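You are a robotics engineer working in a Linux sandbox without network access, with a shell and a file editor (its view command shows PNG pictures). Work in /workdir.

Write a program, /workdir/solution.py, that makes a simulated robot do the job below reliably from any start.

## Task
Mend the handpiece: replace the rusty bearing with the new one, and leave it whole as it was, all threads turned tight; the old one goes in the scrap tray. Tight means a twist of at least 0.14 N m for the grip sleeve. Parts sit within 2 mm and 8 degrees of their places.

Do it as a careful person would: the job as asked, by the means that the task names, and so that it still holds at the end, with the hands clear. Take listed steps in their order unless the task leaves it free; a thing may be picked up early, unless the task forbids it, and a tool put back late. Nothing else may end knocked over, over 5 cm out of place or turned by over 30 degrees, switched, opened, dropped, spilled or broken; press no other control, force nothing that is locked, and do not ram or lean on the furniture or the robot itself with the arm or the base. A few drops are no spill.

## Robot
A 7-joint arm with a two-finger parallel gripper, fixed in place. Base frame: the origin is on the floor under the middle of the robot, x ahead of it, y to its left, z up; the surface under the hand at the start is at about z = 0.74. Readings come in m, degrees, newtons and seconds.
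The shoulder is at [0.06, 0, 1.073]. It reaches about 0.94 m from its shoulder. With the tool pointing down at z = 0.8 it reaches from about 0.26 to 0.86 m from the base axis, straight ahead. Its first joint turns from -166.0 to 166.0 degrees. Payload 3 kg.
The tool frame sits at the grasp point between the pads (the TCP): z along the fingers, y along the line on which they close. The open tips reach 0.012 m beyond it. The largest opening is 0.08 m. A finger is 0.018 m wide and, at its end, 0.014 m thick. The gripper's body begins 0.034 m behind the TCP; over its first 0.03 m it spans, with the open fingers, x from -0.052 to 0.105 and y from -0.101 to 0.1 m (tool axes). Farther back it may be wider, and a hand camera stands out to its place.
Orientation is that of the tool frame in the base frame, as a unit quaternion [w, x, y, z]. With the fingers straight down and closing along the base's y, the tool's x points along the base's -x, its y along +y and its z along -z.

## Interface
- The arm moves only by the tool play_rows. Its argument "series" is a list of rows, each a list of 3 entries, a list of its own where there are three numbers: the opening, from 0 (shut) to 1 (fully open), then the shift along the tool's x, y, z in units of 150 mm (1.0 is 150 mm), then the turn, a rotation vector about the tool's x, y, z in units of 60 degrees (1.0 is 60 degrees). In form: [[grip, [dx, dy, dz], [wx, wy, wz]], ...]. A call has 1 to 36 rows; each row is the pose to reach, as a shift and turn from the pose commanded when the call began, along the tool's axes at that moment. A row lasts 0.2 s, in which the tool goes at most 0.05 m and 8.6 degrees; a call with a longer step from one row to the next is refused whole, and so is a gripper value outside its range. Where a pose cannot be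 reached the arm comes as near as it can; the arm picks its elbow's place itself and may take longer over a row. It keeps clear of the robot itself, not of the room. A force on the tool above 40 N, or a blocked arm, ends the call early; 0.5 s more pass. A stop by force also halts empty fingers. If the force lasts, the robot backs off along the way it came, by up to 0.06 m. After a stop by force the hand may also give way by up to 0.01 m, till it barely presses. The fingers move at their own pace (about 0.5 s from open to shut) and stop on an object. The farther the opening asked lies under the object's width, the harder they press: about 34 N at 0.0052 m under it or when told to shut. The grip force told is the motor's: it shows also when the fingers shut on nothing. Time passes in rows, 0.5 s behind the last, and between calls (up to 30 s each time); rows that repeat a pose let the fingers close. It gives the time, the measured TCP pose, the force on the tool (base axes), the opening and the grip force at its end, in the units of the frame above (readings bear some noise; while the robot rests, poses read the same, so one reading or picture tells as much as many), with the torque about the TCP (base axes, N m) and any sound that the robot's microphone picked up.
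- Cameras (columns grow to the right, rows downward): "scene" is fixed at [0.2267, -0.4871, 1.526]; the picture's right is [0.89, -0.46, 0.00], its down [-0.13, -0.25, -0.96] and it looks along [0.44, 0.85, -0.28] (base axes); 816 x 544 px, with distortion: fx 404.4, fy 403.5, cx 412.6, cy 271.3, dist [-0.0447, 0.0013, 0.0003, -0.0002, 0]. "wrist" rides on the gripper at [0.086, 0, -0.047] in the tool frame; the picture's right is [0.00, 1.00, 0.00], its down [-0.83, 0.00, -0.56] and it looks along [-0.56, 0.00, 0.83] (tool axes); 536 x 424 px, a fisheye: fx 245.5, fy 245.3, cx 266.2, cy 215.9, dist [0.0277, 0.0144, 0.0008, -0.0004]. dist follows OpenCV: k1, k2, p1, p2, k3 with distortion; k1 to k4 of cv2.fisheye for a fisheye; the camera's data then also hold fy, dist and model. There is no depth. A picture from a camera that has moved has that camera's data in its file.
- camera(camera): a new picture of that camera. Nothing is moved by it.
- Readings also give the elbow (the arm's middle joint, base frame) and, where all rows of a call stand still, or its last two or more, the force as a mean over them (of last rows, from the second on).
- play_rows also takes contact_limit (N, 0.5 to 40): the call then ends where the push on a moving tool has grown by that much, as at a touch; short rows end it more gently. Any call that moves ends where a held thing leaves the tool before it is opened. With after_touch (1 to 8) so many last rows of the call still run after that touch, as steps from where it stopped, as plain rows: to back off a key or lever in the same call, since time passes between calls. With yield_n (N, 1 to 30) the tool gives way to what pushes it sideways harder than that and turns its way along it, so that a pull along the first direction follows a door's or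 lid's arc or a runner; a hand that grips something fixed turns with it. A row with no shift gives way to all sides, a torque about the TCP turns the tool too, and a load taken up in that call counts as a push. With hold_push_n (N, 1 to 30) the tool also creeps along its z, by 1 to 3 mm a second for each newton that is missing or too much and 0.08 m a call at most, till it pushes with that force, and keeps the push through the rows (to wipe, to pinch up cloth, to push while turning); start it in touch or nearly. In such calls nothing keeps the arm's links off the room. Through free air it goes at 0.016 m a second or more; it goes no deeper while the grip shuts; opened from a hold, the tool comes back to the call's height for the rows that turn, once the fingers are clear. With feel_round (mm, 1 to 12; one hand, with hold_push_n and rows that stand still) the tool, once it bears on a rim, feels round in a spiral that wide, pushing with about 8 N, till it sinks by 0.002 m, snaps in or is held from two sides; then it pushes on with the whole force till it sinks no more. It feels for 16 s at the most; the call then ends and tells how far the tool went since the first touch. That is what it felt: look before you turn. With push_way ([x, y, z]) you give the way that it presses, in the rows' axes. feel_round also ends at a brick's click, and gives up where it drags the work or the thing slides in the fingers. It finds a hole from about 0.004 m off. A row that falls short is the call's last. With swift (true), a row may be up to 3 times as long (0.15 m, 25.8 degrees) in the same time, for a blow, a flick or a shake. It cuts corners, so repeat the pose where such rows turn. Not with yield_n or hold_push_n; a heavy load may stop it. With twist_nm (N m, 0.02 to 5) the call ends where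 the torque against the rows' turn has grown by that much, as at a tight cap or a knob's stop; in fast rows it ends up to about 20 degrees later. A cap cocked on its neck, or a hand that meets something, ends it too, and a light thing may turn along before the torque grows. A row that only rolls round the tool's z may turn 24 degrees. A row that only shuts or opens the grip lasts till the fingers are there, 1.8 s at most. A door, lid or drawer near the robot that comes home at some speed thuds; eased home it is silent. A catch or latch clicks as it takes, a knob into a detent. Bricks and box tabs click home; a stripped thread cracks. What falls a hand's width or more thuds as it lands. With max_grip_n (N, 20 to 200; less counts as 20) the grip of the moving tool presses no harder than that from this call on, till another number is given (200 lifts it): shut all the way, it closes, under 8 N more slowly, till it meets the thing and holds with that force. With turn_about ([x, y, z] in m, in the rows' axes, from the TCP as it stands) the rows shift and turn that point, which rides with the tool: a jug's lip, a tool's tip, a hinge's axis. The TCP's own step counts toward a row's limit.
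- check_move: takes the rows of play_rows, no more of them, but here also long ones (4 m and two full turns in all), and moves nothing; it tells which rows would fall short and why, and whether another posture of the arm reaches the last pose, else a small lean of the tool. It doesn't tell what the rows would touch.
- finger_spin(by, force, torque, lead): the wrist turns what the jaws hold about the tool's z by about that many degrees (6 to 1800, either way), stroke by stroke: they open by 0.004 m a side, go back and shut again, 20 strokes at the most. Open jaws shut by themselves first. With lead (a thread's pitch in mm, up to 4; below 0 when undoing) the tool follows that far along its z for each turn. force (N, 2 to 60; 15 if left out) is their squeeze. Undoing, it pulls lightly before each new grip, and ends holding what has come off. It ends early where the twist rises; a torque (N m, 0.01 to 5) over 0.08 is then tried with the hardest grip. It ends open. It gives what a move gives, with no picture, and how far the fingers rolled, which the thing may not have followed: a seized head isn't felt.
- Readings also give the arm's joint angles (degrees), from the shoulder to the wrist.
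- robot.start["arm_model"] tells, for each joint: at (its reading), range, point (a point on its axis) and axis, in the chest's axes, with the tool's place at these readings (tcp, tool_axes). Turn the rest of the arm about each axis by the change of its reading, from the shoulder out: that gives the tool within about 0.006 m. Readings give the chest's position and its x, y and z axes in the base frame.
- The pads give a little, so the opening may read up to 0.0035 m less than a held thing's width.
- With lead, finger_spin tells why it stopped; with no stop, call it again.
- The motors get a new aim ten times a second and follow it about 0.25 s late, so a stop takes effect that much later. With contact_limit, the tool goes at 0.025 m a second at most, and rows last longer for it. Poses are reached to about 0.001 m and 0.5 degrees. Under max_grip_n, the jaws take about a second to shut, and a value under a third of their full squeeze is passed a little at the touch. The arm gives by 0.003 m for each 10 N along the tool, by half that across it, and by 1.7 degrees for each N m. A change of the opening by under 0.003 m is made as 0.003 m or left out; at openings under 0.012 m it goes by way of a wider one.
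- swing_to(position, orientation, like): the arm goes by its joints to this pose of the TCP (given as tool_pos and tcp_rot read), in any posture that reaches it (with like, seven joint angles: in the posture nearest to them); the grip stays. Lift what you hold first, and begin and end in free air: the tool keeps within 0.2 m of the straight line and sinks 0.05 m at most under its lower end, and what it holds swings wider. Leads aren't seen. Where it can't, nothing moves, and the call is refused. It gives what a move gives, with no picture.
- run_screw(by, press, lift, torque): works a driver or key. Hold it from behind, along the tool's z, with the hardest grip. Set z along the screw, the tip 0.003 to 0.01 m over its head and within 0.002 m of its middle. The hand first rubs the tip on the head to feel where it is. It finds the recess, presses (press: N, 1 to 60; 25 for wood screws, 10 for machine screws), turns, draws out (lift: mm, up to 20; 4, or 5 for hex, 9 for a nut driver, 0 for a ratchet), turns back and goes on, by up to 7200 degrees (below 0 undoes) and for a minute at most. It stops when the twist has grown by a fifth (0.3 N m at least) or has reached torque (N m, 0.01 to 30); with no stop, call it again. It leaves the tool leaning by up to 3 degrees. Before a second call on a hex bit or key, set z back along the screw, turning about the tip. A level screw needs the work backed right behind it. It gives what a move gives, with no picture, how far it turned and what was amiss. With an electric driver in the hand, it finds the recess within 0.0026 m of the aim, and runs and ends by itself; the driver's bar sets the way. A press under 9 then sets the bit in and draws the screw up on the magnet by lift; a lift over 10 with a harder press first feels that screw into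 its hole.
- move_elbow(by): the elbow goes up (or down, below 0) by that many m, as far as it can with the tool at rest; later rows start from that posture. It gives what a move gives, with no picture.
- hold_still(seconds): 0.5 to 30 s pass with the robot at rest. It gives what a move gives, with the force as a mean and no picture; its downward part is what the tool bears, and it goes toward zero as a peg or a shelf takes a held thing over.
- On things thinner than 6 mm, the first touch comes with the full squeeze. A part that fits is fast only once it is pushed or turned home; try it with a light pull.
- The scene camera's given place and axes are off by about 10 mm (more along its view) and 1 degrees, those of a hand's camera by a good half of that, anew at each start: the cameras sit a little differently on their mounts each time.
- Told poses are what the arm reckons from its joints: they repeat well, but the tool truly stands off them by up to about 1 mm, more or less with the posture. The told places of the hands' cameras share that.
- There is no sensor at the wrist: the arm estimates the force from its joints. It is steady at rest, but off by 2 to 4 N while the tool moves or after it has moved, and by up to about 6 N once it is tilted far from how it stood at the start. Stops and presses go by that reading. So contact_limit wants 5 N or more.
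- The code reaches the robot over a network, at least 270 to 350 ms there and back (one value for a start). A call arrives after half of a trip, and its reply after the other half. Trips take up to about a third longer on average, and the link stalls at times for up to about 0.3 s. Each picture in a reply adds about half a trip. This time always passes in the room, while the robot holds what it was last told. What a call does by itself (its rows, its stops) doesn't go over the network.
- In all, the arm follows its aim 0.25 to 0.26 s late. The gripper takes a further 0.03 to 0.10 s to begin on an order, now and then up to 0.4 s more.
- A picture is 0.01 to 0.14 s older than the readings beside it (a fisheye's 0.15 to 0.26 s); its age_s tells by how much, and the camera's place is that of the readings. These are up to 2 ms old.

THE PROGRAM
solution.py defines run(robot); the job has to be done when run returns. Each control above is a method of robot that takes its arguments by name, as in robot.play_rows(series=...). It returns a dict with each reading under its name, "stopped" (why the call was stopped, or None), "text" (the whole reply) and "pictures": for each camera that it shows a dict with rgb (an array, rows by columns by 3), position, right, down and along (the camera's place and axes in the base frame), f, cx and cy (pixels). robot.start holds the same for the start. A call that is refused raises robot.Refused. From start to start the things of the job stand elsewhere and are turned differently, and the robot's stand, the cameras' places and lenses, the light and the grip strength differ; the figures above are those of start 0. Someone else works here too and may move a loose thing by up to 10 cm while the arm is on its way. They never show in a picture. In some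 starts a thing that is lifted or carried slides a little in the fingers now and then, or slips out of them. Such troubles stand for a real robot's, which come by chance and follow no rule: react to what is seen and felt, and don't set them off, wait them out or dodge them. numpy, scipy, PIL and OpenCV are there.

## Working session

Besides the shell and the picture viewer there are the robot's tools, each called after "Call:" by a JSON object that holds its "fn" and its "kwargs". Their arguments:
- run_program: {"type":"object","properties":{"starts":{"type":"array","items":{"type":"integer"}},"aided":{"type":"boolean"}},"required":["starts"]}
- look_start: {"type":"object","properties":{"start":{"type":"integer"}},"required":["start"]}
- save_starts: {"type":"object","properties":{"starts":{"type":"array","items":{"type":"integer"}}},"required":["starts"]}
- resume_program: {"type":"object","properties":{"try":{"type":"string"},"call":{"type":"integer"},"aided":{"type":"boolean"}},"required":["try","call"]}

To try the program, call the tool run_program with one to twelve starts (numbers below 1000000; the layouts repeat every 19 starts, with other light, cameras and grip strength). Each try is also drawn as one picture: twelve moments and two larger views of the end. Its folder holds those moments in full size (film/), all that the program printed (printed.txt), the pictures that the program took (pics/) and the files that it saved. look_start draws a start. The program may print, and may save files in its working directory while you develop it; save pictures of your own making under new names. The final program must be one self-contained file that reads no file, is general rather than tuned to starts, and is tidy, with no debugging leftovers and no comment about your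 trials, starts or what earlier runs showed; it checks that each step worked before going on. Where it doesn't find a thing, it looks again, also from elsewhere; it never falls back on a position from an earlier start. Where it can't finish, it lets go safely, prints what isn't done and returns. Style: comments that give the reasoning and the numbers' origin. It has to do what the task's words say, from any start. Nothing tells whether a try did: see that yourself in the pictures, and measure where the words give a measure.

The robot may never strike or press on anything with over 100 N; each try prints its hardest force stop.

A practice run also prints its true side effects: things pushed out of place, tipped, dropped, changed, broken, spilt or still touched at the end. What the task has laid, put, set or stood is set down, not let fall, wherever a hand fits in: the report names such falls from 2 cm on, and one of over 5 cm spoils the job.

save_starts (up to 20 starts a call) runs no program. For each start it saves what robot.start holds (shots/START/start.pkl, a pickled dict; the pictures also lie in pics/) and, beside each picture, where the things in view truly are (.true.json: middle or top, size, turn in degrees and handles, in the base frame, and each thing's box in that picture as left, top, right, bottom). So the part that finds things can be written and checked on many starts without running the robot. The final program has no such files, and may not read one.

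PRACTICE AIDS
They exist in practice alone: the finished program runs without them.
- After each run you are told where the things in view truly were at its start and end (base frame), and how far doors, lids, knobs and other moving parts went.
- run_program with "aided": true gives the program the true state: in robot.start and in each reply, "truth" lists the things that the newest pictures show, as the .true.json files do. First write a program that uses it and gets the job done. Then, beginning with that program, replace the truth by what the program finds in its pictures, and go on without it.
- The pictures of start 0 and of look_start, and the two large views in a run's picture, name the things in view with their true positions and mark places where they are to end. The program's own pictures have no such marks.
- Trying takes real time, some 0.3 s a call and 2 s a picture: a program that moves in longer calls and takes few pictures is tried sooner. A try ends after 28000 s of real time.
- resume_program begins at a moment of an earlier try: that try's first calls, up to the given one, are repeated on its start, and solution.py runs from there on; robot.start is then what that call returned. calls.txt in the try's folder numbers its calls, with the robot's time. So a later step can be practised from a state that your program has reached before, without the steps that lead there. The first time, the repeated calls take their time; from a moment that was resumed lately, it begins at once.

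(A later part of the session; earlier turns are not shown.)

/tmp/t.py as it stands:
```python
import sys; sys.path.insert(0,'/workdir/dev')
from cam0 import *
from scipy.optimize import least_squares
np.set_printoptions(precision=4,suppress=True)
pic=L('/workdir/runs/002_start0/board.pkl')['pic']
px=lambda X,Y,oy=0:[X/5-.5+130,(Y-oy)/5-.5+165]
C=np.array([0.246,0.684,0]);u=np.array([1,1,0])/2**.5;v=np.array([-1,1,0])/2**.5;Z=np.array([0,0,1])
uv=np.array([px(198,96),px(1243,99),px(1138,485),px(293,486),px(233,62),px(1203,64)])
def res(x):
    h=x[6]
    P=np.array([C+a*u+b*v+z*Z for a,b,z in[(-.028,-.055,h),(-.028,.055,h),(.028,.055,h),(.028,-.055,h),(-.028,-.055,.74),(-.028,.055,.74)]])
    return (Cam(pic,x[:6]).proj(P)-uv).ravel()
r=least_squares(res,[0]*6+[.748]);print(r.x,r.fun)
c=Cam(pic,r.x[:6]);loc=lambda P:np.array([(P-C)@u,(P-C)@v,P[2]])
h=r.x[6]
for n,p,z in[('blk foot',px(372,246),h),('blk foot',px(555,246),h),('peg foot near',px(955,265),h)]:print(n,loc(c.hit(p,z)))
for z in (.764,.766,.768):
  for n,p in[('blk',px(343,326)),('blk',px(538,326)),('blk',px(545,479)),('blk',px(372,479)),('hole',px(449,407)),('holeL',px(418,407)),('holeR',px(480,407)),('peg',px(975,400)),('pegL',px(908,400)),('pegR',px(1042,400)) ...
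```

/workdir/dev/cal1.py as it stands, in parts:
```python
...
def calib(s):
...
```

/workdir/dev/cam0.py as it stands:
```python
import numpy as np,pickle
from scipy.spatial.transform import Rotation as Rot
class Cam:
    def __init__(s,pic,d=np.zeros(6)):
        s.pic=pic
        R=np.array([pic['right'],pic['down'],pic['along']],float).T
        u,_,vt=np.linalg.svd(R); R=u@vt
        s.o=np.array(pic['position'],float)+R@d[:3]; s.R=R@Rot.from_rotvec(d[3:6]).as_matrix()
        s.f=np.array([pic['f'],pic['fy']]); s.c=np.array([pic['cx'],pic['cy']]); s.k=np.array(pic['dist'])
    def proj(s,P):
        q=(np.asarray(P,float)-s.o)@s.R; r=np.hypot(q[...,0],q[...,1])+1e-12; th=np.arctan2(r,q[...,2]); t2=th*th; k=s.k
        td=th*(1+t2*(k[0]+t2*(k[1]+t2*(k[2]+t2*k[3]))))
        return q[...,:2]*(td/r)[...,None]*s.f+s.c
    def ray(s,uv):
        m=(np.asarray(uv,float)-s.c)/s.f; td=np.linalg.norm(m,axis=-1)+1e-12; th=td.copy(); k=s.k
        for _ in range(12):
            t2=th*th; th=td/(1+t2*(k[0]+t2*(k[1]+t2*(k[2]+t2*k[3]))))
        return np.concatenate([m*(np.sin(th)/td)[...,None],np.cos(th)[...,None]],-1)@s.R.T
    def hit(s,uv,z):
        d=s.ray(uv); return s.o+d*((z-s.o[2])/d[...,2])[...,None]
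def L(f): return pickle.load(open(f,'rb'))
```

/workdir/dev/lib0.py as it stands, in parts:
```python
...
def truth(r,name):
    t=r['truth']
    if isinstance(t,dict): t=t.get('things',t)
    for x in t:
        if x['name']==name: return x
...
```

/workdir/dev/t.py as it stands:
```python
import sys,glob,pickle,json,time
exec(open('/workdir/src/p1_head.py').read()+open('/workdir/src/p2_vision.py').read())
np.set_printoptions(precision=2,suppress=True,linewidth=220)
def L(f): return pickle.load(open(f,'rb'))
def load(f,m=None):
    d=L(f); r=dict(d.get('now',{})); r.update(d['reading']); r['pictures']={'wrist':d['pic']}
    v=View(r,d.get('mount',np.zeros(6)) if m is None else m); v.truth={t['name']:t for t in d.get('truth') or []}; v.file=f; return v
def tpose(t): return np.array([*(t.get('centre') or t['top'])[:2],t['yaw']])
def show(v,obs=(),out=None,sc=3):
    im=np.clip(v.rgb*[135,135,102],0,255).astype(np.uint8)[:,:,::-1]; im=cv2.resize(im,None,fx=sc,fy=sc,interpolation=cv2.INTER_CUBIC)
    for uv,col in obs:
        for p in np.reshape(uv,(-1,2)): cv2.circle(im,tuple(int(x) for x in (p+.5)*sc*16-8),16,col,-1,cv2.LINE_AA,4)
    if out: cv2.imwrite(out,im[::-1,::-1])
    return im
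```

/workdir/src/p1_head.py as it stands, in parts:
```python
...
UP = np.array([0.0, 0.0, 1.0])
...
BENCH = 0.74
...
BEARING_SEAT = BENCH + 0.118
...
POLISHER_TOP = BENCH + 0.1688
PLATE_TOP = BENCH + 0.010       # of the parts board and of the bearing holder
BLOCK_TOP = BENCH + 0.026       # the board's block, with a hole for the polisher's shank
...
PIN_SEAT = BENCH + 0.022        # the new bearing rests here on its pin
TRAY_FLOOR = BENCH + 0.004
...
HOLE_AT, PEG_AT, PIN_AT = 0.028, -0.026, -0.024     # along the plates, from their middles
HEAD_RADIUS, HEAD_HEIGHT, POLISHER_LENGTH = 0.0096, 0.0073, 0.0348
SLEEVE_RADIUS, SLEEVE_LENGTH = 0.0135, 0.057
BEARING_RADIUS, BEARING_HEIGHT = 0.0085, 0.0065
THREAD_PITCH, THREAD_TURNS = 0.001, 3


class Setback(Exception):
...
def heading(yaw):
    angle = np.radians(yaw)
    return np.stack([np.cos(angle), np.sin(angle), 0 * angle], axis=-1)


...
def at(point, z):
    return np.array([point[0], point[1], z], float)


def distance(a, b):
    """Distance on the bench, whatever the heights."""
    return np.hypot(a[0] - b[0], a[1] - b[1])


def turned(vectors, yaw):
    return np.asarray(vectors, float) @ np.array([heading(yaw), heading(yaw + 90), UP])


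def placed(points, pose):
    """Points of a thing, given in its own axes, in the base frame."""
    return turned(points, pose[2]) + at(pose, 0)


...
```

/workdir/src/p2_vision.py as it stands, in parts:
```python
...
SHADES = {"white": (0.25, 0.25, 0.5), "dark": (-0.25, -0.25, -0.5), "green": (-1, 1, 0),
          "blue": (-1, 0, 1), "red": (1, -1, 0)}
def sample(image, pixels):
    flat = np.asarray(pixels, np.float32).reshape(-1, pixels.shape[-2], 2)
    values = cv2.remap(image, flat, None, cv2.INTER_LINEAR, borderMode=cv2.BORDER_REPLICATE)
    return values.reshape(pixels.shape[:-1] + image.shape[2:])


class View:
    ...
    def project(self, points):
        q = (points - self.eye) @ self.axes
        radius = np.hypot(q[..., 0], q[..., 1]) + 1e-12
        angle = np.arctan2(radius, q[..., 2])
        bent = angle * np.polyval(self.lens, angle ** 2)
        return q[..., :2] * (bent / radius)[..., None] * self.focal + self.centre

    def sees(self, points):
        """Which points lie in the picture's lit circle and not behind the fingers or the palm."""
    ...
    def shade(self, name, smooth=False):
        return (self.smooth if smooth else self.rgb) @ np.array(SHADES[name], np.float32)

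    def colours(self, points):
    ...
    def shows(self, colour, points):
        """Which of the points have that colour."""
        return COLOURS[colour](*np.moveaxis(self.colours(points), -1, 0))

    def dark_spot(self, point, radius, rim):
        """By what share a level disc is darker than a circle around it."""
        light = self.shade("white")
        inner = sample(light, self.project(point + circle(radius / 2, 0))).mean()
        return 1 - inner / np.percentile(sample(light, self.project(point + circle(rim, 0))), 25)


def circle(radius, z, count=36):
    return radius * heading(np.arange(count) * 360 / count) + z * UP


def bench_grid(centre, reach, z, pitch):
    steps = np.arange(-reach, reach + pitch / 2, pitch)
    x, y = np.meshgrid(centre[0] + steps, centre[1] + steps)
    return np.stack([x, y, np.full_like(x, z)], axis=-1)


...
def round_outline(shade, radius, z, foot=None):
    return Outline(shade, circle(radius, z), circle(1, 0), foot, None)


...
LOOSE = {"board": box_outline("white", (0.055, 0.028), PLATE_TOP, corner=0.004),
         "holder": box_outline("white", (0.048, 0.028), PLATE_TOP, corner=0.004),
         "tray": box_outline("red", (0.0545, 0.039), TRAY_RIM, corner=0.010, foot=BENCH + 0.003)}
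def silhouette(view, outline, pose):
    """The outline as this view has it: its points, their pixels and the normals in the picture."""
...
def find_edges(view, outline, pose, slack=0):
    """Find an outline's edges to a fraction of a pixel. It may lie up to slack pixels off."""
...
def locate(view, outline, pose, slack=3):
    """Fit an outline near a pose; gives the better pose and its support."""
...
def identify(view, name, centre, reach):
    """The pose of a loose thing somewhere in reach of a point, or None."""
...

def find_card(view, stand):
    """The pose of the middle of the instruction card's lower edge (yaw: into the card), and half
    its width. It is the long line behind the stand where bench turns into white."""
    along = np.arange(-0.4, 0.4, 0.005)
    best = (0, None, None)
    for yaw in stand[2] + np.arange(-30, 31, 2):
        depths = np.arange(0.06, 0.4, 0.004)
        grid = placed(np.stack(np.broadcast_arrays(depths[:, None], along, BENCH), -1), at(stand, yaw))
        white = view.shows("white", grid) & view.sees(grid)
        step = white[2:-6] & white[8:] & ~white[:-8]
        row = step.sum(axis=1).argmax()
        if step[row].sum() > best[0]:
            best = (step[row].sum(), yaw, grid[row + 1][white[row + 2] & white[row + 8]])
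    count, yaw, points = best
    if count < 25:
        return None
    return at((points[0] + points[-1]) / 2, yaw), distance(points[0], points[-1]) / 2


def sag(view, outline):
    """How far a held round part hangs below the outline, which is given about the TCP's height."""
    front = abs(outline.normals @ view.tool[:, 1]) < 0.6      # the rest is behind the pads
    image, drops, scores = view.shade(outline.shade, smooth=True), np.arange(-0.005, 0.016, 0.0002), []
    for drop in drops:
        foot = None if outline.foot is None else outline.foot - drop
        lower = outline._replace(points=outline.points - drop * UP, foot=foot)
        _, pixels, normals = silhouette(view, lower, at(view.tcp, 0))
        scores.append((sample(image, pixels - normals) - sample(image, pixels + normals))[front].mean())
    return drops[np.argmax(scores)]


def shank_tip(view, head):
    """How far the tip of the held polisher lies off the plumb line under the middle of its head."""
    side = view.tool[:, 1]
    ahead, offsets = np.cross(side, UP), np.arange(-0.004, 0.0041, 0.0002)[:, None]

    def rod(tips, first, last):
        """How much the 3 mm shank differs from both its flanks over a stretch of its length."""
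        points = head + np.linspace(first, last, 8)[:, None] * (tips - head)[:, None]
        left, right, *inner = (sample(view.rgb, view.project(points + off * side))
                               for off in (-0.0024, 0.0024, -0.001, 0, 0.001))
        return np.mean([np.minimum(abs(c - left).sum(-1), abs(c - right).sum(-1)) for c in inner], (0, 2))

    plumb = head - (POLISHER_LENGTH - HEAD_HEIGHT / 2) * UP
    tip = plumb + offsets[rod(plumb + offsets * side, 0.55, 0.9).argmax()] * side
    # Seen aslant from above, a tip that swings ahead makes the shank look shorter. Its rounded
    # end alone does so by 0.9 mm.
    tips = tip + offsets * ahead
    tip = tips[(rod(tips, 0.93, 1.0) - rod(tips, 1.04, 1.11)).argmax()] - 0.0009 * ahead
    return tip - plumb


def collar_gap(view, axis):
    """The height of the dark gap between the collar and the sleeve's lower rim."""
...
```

View /tmp/v/a.png

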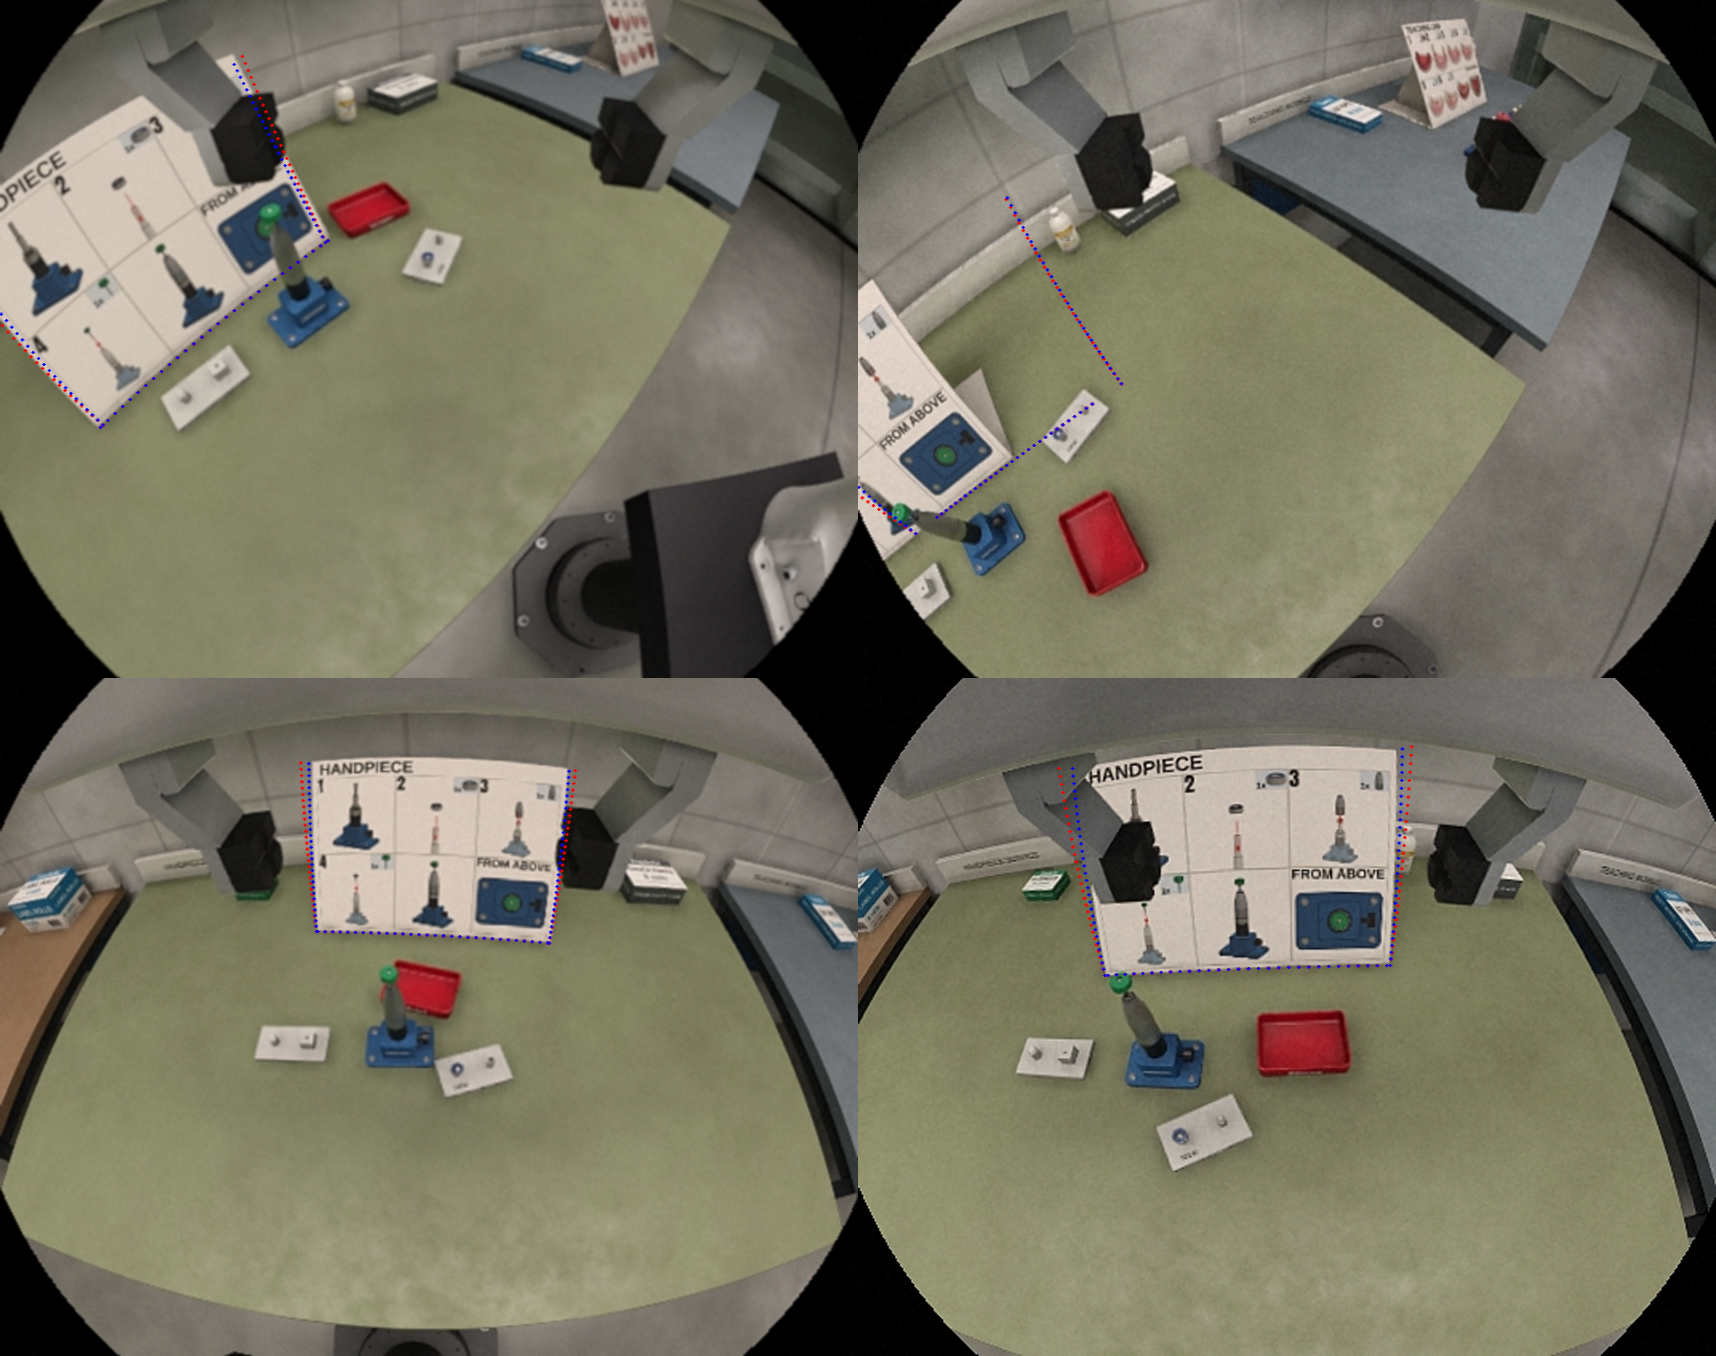

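```bash
cd /workdir; python3 - <<'E'
s=open('src/p2_vision.py').read()
a=s.index('def find_card'); b=s.index('def shank_tip')
s=s[:a]+'''def find_card(view, stand):
    """The pose of the middle of the instruction card's lower edge (yaw: into the card), or None.
    That edge is the long line behind the stand at which the bench turns into white."""
    pitch = 0.005
    local = np.stack(np.broadcast_arrays(np.arange(0.04, 0.45, pitch)[:, None],
                                         np.arange(-0.45, 0.45, pitch), BENCH), axis=-1)
    best, pose = 25, None
    for yaw in stand[2] + np.arange(-30, 31, 2):
        grid = placed(local, at(stand, yaw))
        white = view.shows("white", grid) & view.sees(grid)
        edge = ~white[:-12] & white[2:-10] & white[12:]
        counts = cv2.boxFilter(np.float32(edge), -1, (round(CARD_WIDTH / pitch), 1),
                               normalize=False, borderType=cv2.BORDER_CONSTANT)
        if counts.max() > best:
            best, row = counts.max(), counts.max(axis=1).argmax()
            pose = at(grid[row + 1, counts[row] == best].mean(axis=0), yaw)
    return pose


def sag(view, outline, axis):
    """How far a round part on a known axis is below the height at which its outline is given."""
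    front = abs(outline.normals @ view.tool[:, 1]) < 0.6      # the rest may be behind the pads
    image = view.shade(outline.shade, smooth=True)
    points, _, normals = silhouette(view, outline, at(axis, 0))
    drops = np.arange(-0.016, 0.016, 0.0002)
    pixels = view.project(points + at(axis, 0) - drops[:, None, None] * UP)
    fall = sample(image, pixels - normals) - sample(image, pixels + normals)
    return drops[fall[:, front].mean(axis=1).argmax()]


'''+s[b:]
open('src/p2_vision.py','w').write(s)
s=open('src/p1_head.py').read()
s=s.replace("THREAD_PITCH, THREAD_TURNS = 0.001, 3\n","THREAD_PITCH, THREAD_TURNS = 0.001, 3\nCARD_WIDTH, CARD_LENGTH, CARD_LEAN = 0.42, 0.297, 26    # an A3 card that leans back\n")
open('src/p1_head.py','w').write(s)
E
cat > /tmp/t3.py <<'E'
exec(open('/workdir/dev/t.py').read())
C=L('/tmp/calib.pkl')
for s,(x,T) in C.items():
    G=lambda t:[load(f,x[:6]) for f in sorted(glob.glob(f'/workdir/runs/{s}/*_{t}.pkl'))]
    H=np.r_[x[6:8],T['grip sleeve']['yaw']+90]; v=G('cal')[0]
    c=find_card(v,H); lf=T.get('leaflet'); e=tpose(lf)+[0,0,90]; e[:2]-=.0965*heading(e[2])[:2]
    out=[]
    for n,tn in (('board','parts board'),('holder','bearing holder'),('tray','scrap tray')):
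        p=identify(v,n,H,.35); out.append(None if p is None else (round(distance(p,tpose(T[tn]))*1e3,1).item(),round(locate(v,LOOSE[n],p,0)[1],2).item()))
    print(s,'card err',turned(at(c,0)-at(e,0),-e[2])[:2]*1e3,c[2]-e[2],out)
    if s.endswith('t2'): continue
    board=np.r_[x[9:11],np.degrees(x[11])]; holder=np.r_[x[12:14],np.degrees(x[14])]
    flip=[0,0,180]
    print('   hole',[(round(float(v.dark_spot(placed([HOLE_AT,0,BLOCK_TOP-.0005],board),.0015,.0055)),2),round(float(v.dark_spot(placed([HOLE_AT,0,BLOCK_TOP-.0005],board+flip),.0015,.0055)),2)) for v in G('cal')[:3]+G('carried')[:1]+G('above')[:1]],
      'sleevehole',[round(float(v.dark_spot(placed([PEG_AT,0,PLATE_TOP+SLEEVE_LENGTH],board),.003,.0063)),2) for v in G('sleeve')+G('pol')])
    print('   supports',[round(float(locate(v,LOOSE['board'],board)[1]),2) for v in G('carried')[:2]+G('above')[:4]+G('parked')+G('sleeve')+G('pol')+G('grip')[3:]],[round(float(locate(v,LOOSE['holder'],holder)[1]),2) for v in G('holder')+G('grip')[2:3]],[round(float(locate(v,LOOSE['tray'],tpose(T['scrap tray']))[1]),2) for v in G('carried')[2:3]+G('above')[4:5]+G('tray')])
    sl=[]
    for v in G('spun')+G('lift')[1:2]+G('above')[2:4]+G('lift')[4:5]+G('above')[6:7]:
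        t=v.truth.get('grip sleeve'); top=v.tcp[2]+.0245
        sl.append((round(sag(v,round_outline('dark',.0048,top),v.tcp)*1e3,1).item(),round((top-t['centre'][2]-.0285)*1e3,1).item() if t else None))
    print('   sleeve sag',sl,'gap',[round(collar_gap(v,H)*1e3,2).item() for v in G('pre')[1:3]+G('on')[1:]+G('tight')])
    seat=at(H,BEARING_SEAT+BEARING_HEIGHT); ring=circle(.0065,0)
    print('   blue',[v.shows('blue',seat+ring).mean().round(2).item() for v in G('seated')+G('pre')[3:5]+G('tight')[1:]],'rust',[v.shows('rust',seat+ring).mean().round(2).item() for v in G('seated')+G('pre')[3:5]+G('tight')[1:]],'pin',[v.shows('blue',placed([PIN_AT,0,PIN_SEAT+BEARING_HEIGHT],holder)+ring).mean().round(2).item() for v in G('cal')[:3]+G('holder')+G('seated')],
       'head',[v.shows('green',at(H,POLISHER_TOP)+ring).mean().round(2).item() for v in G('end')+G('seated')],[v.shows('green',placed([HOLE_AT,0,PLATE_TOP+POLISHER_LENGTH],board)+ring).mean().round(2).item() for v in G('pol')+G('parked')])
    tr=[]
    for v in G('carried')[2:3]+G('above')[4:5]+G('tray')+G('holder')[:1]:
        p=locate(v,LOOSE['tray'],tpose(T['scrap tray']))[0]; g=bench_grid((0,0),.05,TRAY_FLOOR+.005,.001); g=g[abs(g[:,0,1])<.033]; g=placed(g,p); ok=v.sees(g)
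        tr.append((int((ok&~v.shows('red',g)).sum()),int((ok&v.shows('rust',g)).sum())))
    print('   tray',tr)
E
python3 /tmp/t3.py
```

```text
012_start2 card err [ 4.42 53.06] -1.0 [(0.4, 1.0), (1.2, 1.0), (2.4, 0.76)]
012_start4 card err [ 5.95 55.69] 0.0 [(1.4, 1.0), (1.8, 1.0), (2.6, 0.87)]
   hole [(0.57, -0.12), (0.5, -0.2), (0.74, -0.25), (0.69, -0.08), (0.79, -0.03)] sleevehole [0.92, 0.61, -0.01, -0.02]
   supports [1.0, 0.91, 0.71, 0.5, 0.85, 0.57, 0.46, 0.46, 0.76, 0.59, 0.94, 0.5, 0.0, 0.5, 0.5] [1.0, 1.0, 0.92, 0.87] [0.5, 0.5, 0.5]
   sleeve sag [(-0.8, -0.1), (0.4, 1.4), (0.8, 1.8), (0.8, 2.4), (-1.6, 0.2), (-1.6, -0.1)] gap [0.0, 0.0, 3.0, 0.0, 0.0]
   blue [0.0, 0.0, 0.0, 0.0] rust [0.0, 0.56, 0.78, 0.0] pin [0.11, 0.03, 0.97, 1.0, 0.92, 0.5, 0.0] head [0.0, 0.0] [1.0, 0.94, 0.86, 1.0]
   tray [(16, 0), (85, 0), (364, 236), (232, 202)]
012_start7 card err [ 2.23 55.5 ] 1.0 [(0.7, 1.0), (1.0, 1.0), None]
   hole [(0.72, -0.12), (0.4, -0.24), (0.73, -0.23), (0.87, -0.14), (0.88, -0.07)] sleevehole [0.85, 0.94, -0.47, -0.0]
   supports [1.0, 1.0, 1.0, 0.98, 0.91, 0.7, 0.64, 0.6, 0.87, 0.76, 1.0, 0.87, 0.62, 0.69] [1.0, 1.0, 0.84, 0.77] [0.92, 0.83, 0.55]
   sleeve sag [(-0.8, 0.5), (-1.0, -0.3), (-0.8, 0.3), (-0.6, 0.4), (-1.0, 0.7), (-0.4, 1.1)] gap [0.0, 0.0, 3.5, 0.0, 0.0]
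   blue [0.78, 0.0, 0.0, 0.0] rust [0.0, 0.67, 0.31, 0.0] pin [0.0, 0.0, 0.0, 1.0, 1.0, 0.56, 0.0] head [1.0, 0.0] [1.0, 1.0, 0.86, 0.86]
   tray [(2, 0), (737, 8), (407, 201), (216, 169)]
012_start9 card err [ 1.47 71.75] -1.0 [(0.5, 1.0), (0.2, 1.0), None]
   hole [(0.41, -0.22), (0.37, -0.28), (0.53, -0.21), (0.63, -0.14), (0.73, -0.16)] sleevehole [0.84, 0.94, -0.25, -0.02]
   supports [1.0, 1.0, 0.89, 0.87, 0.89, 0.7, 0.6, 0.63, 0.83, 0.76, 0.98, 0.87, 0.62, 0.62] [1.0, 1.0, 0.94, 0.88] [0.74, 0.75, 0.78]
   sleeve sag [(1.0, 1.4), (0.8, 1.3), (0.8, 1.4), (0.8, 1.3), (-0.4, -0.3), (-0.2, -0.2)] gap [0.0, 0.0, 3.0, 0.0, 0.0]
   blue [0.72, 0.0, 0.0, 0.0] rust [0.0, 0.58, 0.39, 0.0] pin [0.0, 0.08, 0.36, 1.0, 0.94, 0.5, 0.0] head [1.0, 0.0] [1.0, 1.0, 0.81, 0.83]
   tray [(15, 0), (500, 3), (428, 181), (274, 194)]
012_start10 card err [ 8.19 52.46] 0.0 [(0.2, 1.0), (0.6, 1.0), None]
   hole [(0.64, -0.21), (0.65, -0.29), (0.72, -0.21), (0.82, -0.21), (0.84, -0.14)] sleevehole [0.88, 0.96, -0.01, -0.03]
   supports [1.0, 0.98, 0.89, 0.89, 0.89, 0.7, 0.64, 0.62, 0.81, 0.74, 0.98, 0.89, 0.66, 0.62] [1.0, 1.0, 0.94, 0.86] [0.78, 0.81, 0.93]
   sleeve sag [(-0.4, -1.0), (-0.4, -0.7), (-1.6, -0.5), (-0.8, -0.2), (-0.2, 0.3), (-0.4, 0.6)] gap [0.0, 0.0, 3.25, 0.0, 0.0]
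   blue [0.56, 0.0, 0.0, 0.0] rust [0.0, 0.75, 0.44, 0.0] pin [0.0, 0.44, 0.47, 1.0, 1.0, 0.89, 0.0] head [1.0, 0.0] [1.0, 1.0, 0.83, 0.83]
   tray [(63, 0), (480, 0), (723, 235), (396, 218)]
012_start13 card err [ 6.23 56.84] 0.0 [(0.7, 1.0), (0.5, 1.0), (1.3, 0.61)]
   hole [(0.52, -0.17), (0.55, -0.33), (0.7, -0.35), (0.77, -0.15), (0.86, -0.07)] sleevehole [0.86, 0.96, -0.37, -0.03]
   supports [1.0, 0.98, 0.89, 0.93, 0.78, 0.74, 0.59, 0.62, 0.89, 0.74, 1.0, 0.87, 0.69, 0.64] [1.0, 1.0, 0.94, 0.88] [1.0, 0.5, 0.59]
   sleeve sag [(-0.2, -0.1), (5.8, 6.1), (5.0, 5.8), (5.8, 6.5), (3.4, 4.6), (3.4, 4.2)] gap [0.0, 0.0, 3.25, 0.0, 0.0]
   blue [0.69, 0.0, 0.0, 0.0] rust [0.0, 0.75, 0.31, 0.0] pin [0.0, 0.0, 0.39, 0.78, 1.0, 0.94, 0.0] head [1.0, 0.0] [1.0, 1.0, 0.86, 0.86]
   tray [(8, 0), (54, 1), (309, 231), (216, 188)]
012_start15 card err [ 2.56 52.39] 0.0 [(0.7, 1.0), (0.7, 1.0), (1.6, 0.69)]
   hole [(0.44, -0.23), (0.39, -0.32), (0.55, -0.23), (0.61, -0.19), (0.8, -0.06)] sleevehole [0.9, 0.97, -0.42, -0.05]
   supports [1.0, 1.0, 0.89, 0.89, 0.83, 0.69, 0.57, 0.59, 0.87, 0.72, 1.0, 0.87, 0.6, 0.61] [1.0, 1.0, 0.92, 0.72] [1.0, 0.74, 0.78]
   sleeve sag [(-0.6, -0.4), (-0.2, -0.0), (-0.2, -0.1), (-0.2, 0.5), (-1.0, -0.5), (-0.6, 0.1)] gap [0.0, 0.0, 3.0, 0.0, 0.0]
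   blue [0.69, 0.0, 0.0, 0.0] rust [0.0, 0.72, 0.28, 0.0] pin [0.0, 0.0, 0.0, 0.89, 1.0, 0.92, 0.0] head [1.0, 0.0] [1.0, 1.0, 0.83, 0.86]
   tray [(0, 0), (825, 18), (370, 213), (207, 176)]
012_start17 card err [ 1.68 50.24] 0.0 [(1.8, 1.0), (1.6, 0.75), None]
   hole [(0.63, -0.16), (0.63, -0.34), (0.74, -0.24), (0.6, -0.22), (0.65, -0.19)] sleevehole [0.77, 0.92, -0.56, -0.02]
   supports [1.0, 1.0, 1.0, 0.61, 0.74, 0.74, 0.56, 0.67, 0.93, 0.8, 1.0, 0.89, 0.59, 0.66] [1.0, 1.0, 0.96, 0.89] [1.0, 0.67, 0.75]
   sleeve sag [(-0.2, -0.8), (6.6, 5.9), (6.4, 5.8), (6.2, 5.5), (-0.6, 0.6), (-0.4, 0.1)] gap [0.0, 0.0, 3.25, 0.0, 0.0]
   blue [0.72, 0.0, 0.0, 0.0] rust [0.0, 0.5, 0.33, 0.0] pin [0.0, 0.89, 0.0, 0.81, 0.72, 0.67, 0.19] head [1.0, 0.0] [0.94, 0.92, 0.69, 0.78]
   tray [(9, 0), (206, 0), (296, 181), (346, 119)]
```

```bash
cd /workdir; python3 - <<'E'
s=open('src/p2_vision.py').read()
s=s.replace('''        white = view.shows("white", grid) & view.sees(grid)
        edge = ~white[:-12] & white[2:-10] & white[12:]
''','''        white, bench = view.shows("white", grid) & view.sees(grid), view.shows("bench", grid)
        edge = ~white[:-20] & white[2:-18] & ~bench[12:-8] & ~bench[20:]
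''').replace("np.arange(0.04, 0.45, pitch)","np.arange(0.04, 0.5, pitch)")
s=s.replace('''        return (self.smooth if smooth else self.rgb) @ np.array(SHADES[name], np.float32)
''','''        rgb = self.smooth if smooth else self.rgb
        mix = rgb @ np.array(SHADES[name], np.float32)
        # The tray's walls and floor are lit very differently; only their redness is the same.
        return mix / (rgb[..., 0] + 0.3) if name == "red" else mix
''')
open('src/p2_vision.py','w').write(s)
E
cat > /tmp/t4.py <<'E'
exec(open('/workdir/dev/t.py').read())
C=L('/tmp/calib.pkl'); ims=[]
for s,(x,T) in C.items():
    G=lambda t:[load(f,x[:6]) for f in sorted(glob.glob(f'/workdir/runs/{s}/*_{t}.pkl'))]
    H=np.r_[x[6:8],T['grip sleeve']['yaw']+90]; v=G('cal')[0]
    c=find_card(v,H); lf=T.get('leaflet'); e=tpose(lf)+[0,0,90]; e[:2]-=.0965*heading(e[2])[:2]
    p0=tpose(T['scrap tray']); out=[]
    for v in G('cal')[:4]+G('carried')[2:3]+G('above')[4:5]+G('tray'):
        p,sh=locate(v,LOOSE['tray'],p0); out.append((round(distance(p,p0)*1e3,1).item(),round(sh,2).item()))
    print(s,'card err',turned(at(c,0)-at(e,0),-e[2])[:2]*1e3,c[2]-e[2],out)
    for v in (G('cal')[0],(G('above')[4:5] or G('cal'))[0]):
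        p,sh=locate(v,LOOSE['tray'],p0); ed=find_edges(v,LOOSE['tray'],p); im=show(v,[(v.project(placed(ed.points,p)),(255,255,0)),(ed.pixels[ed.found],(0,255,255))],sc=3)
        u=ed.pixels; a=np.maximum(3*(u.min(0)-8),0).astype(int); b=(3*(u.max(0)+8)).astype(int); ims.append(cv2.resize(im[a[1]:b[1],a[0]:b[0]][::-1,::-1],(400,300)))
cv2.imwrite('/tmp/v/a.png',np.vstack([np.hstack(ims[i:i+4]) for i in range(4,16,4)]))
E
python3 /tmp/t4.py
```

```text
012_start2 card err [ 1.91 -7.37] 1.0 [(1.4, 0.78), (1.8, 0.78), (0.9, 0.96), (1.5, 0.61)]
012_start4 card err [5.95 0.69] 0.0 [(1.9, 0.87), (1.8, 0.5), (2.1, 1.0), (1.8, 0.89), (2.3, 0.5), (5.5, 0.5), (4.5, 0.5)]
012_start7 card err [-0.04 10.27] -1.0 [(1.8, 1.0), (1.6, 1.0), (1.3, 0.93), (2.1, 0.95), (1.0, 0.5), (1.3, 0.83), (1.0, 0.55)]
012_start9 card err [ 1.19 -4.37] 1.0 [(1.3, 0.5), (0.9, 0.61), (1.6, 0.55), (3.1, 0.53), (0.8, 0.93), (0.9, 0.75), (0.8, 0.81)]
012_start10 card err [ 3.19 -0.04] 0.0 [(0.7, 0.76), (0.4, 0.78), (0.2, 0.8), (2.6, 0.55), (1.4, 0.53), (0.9, 1.0), (0.7, 0.98)]
012_start13 card err [1.23 1.84] 0.0 [(0.6, 0.67), (1.2, 0.78), (0.6, 0.56), (1.0, 0.58), (1.3, 0.95), (1.2, 0.61), (1.1, 0.74)]
012_start15 card err [ 2.56 -2.61] 0.0 [(1.1, 0.78), (1.5, 0.78), (1.3, 1.0), (1.7, 0.76), (1.1, 0.84), (1.1, 0.83), (1.3, 0.83)]
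012_start17 card err [ 1.68 17.74] 0.0 [(2.8, 0.8), (1.6, 0.76), (2.8, 0.5), (2.0, 0.8), (1.2, 1.0), (0.5, 0.57), (0.3, 0.79)]
```

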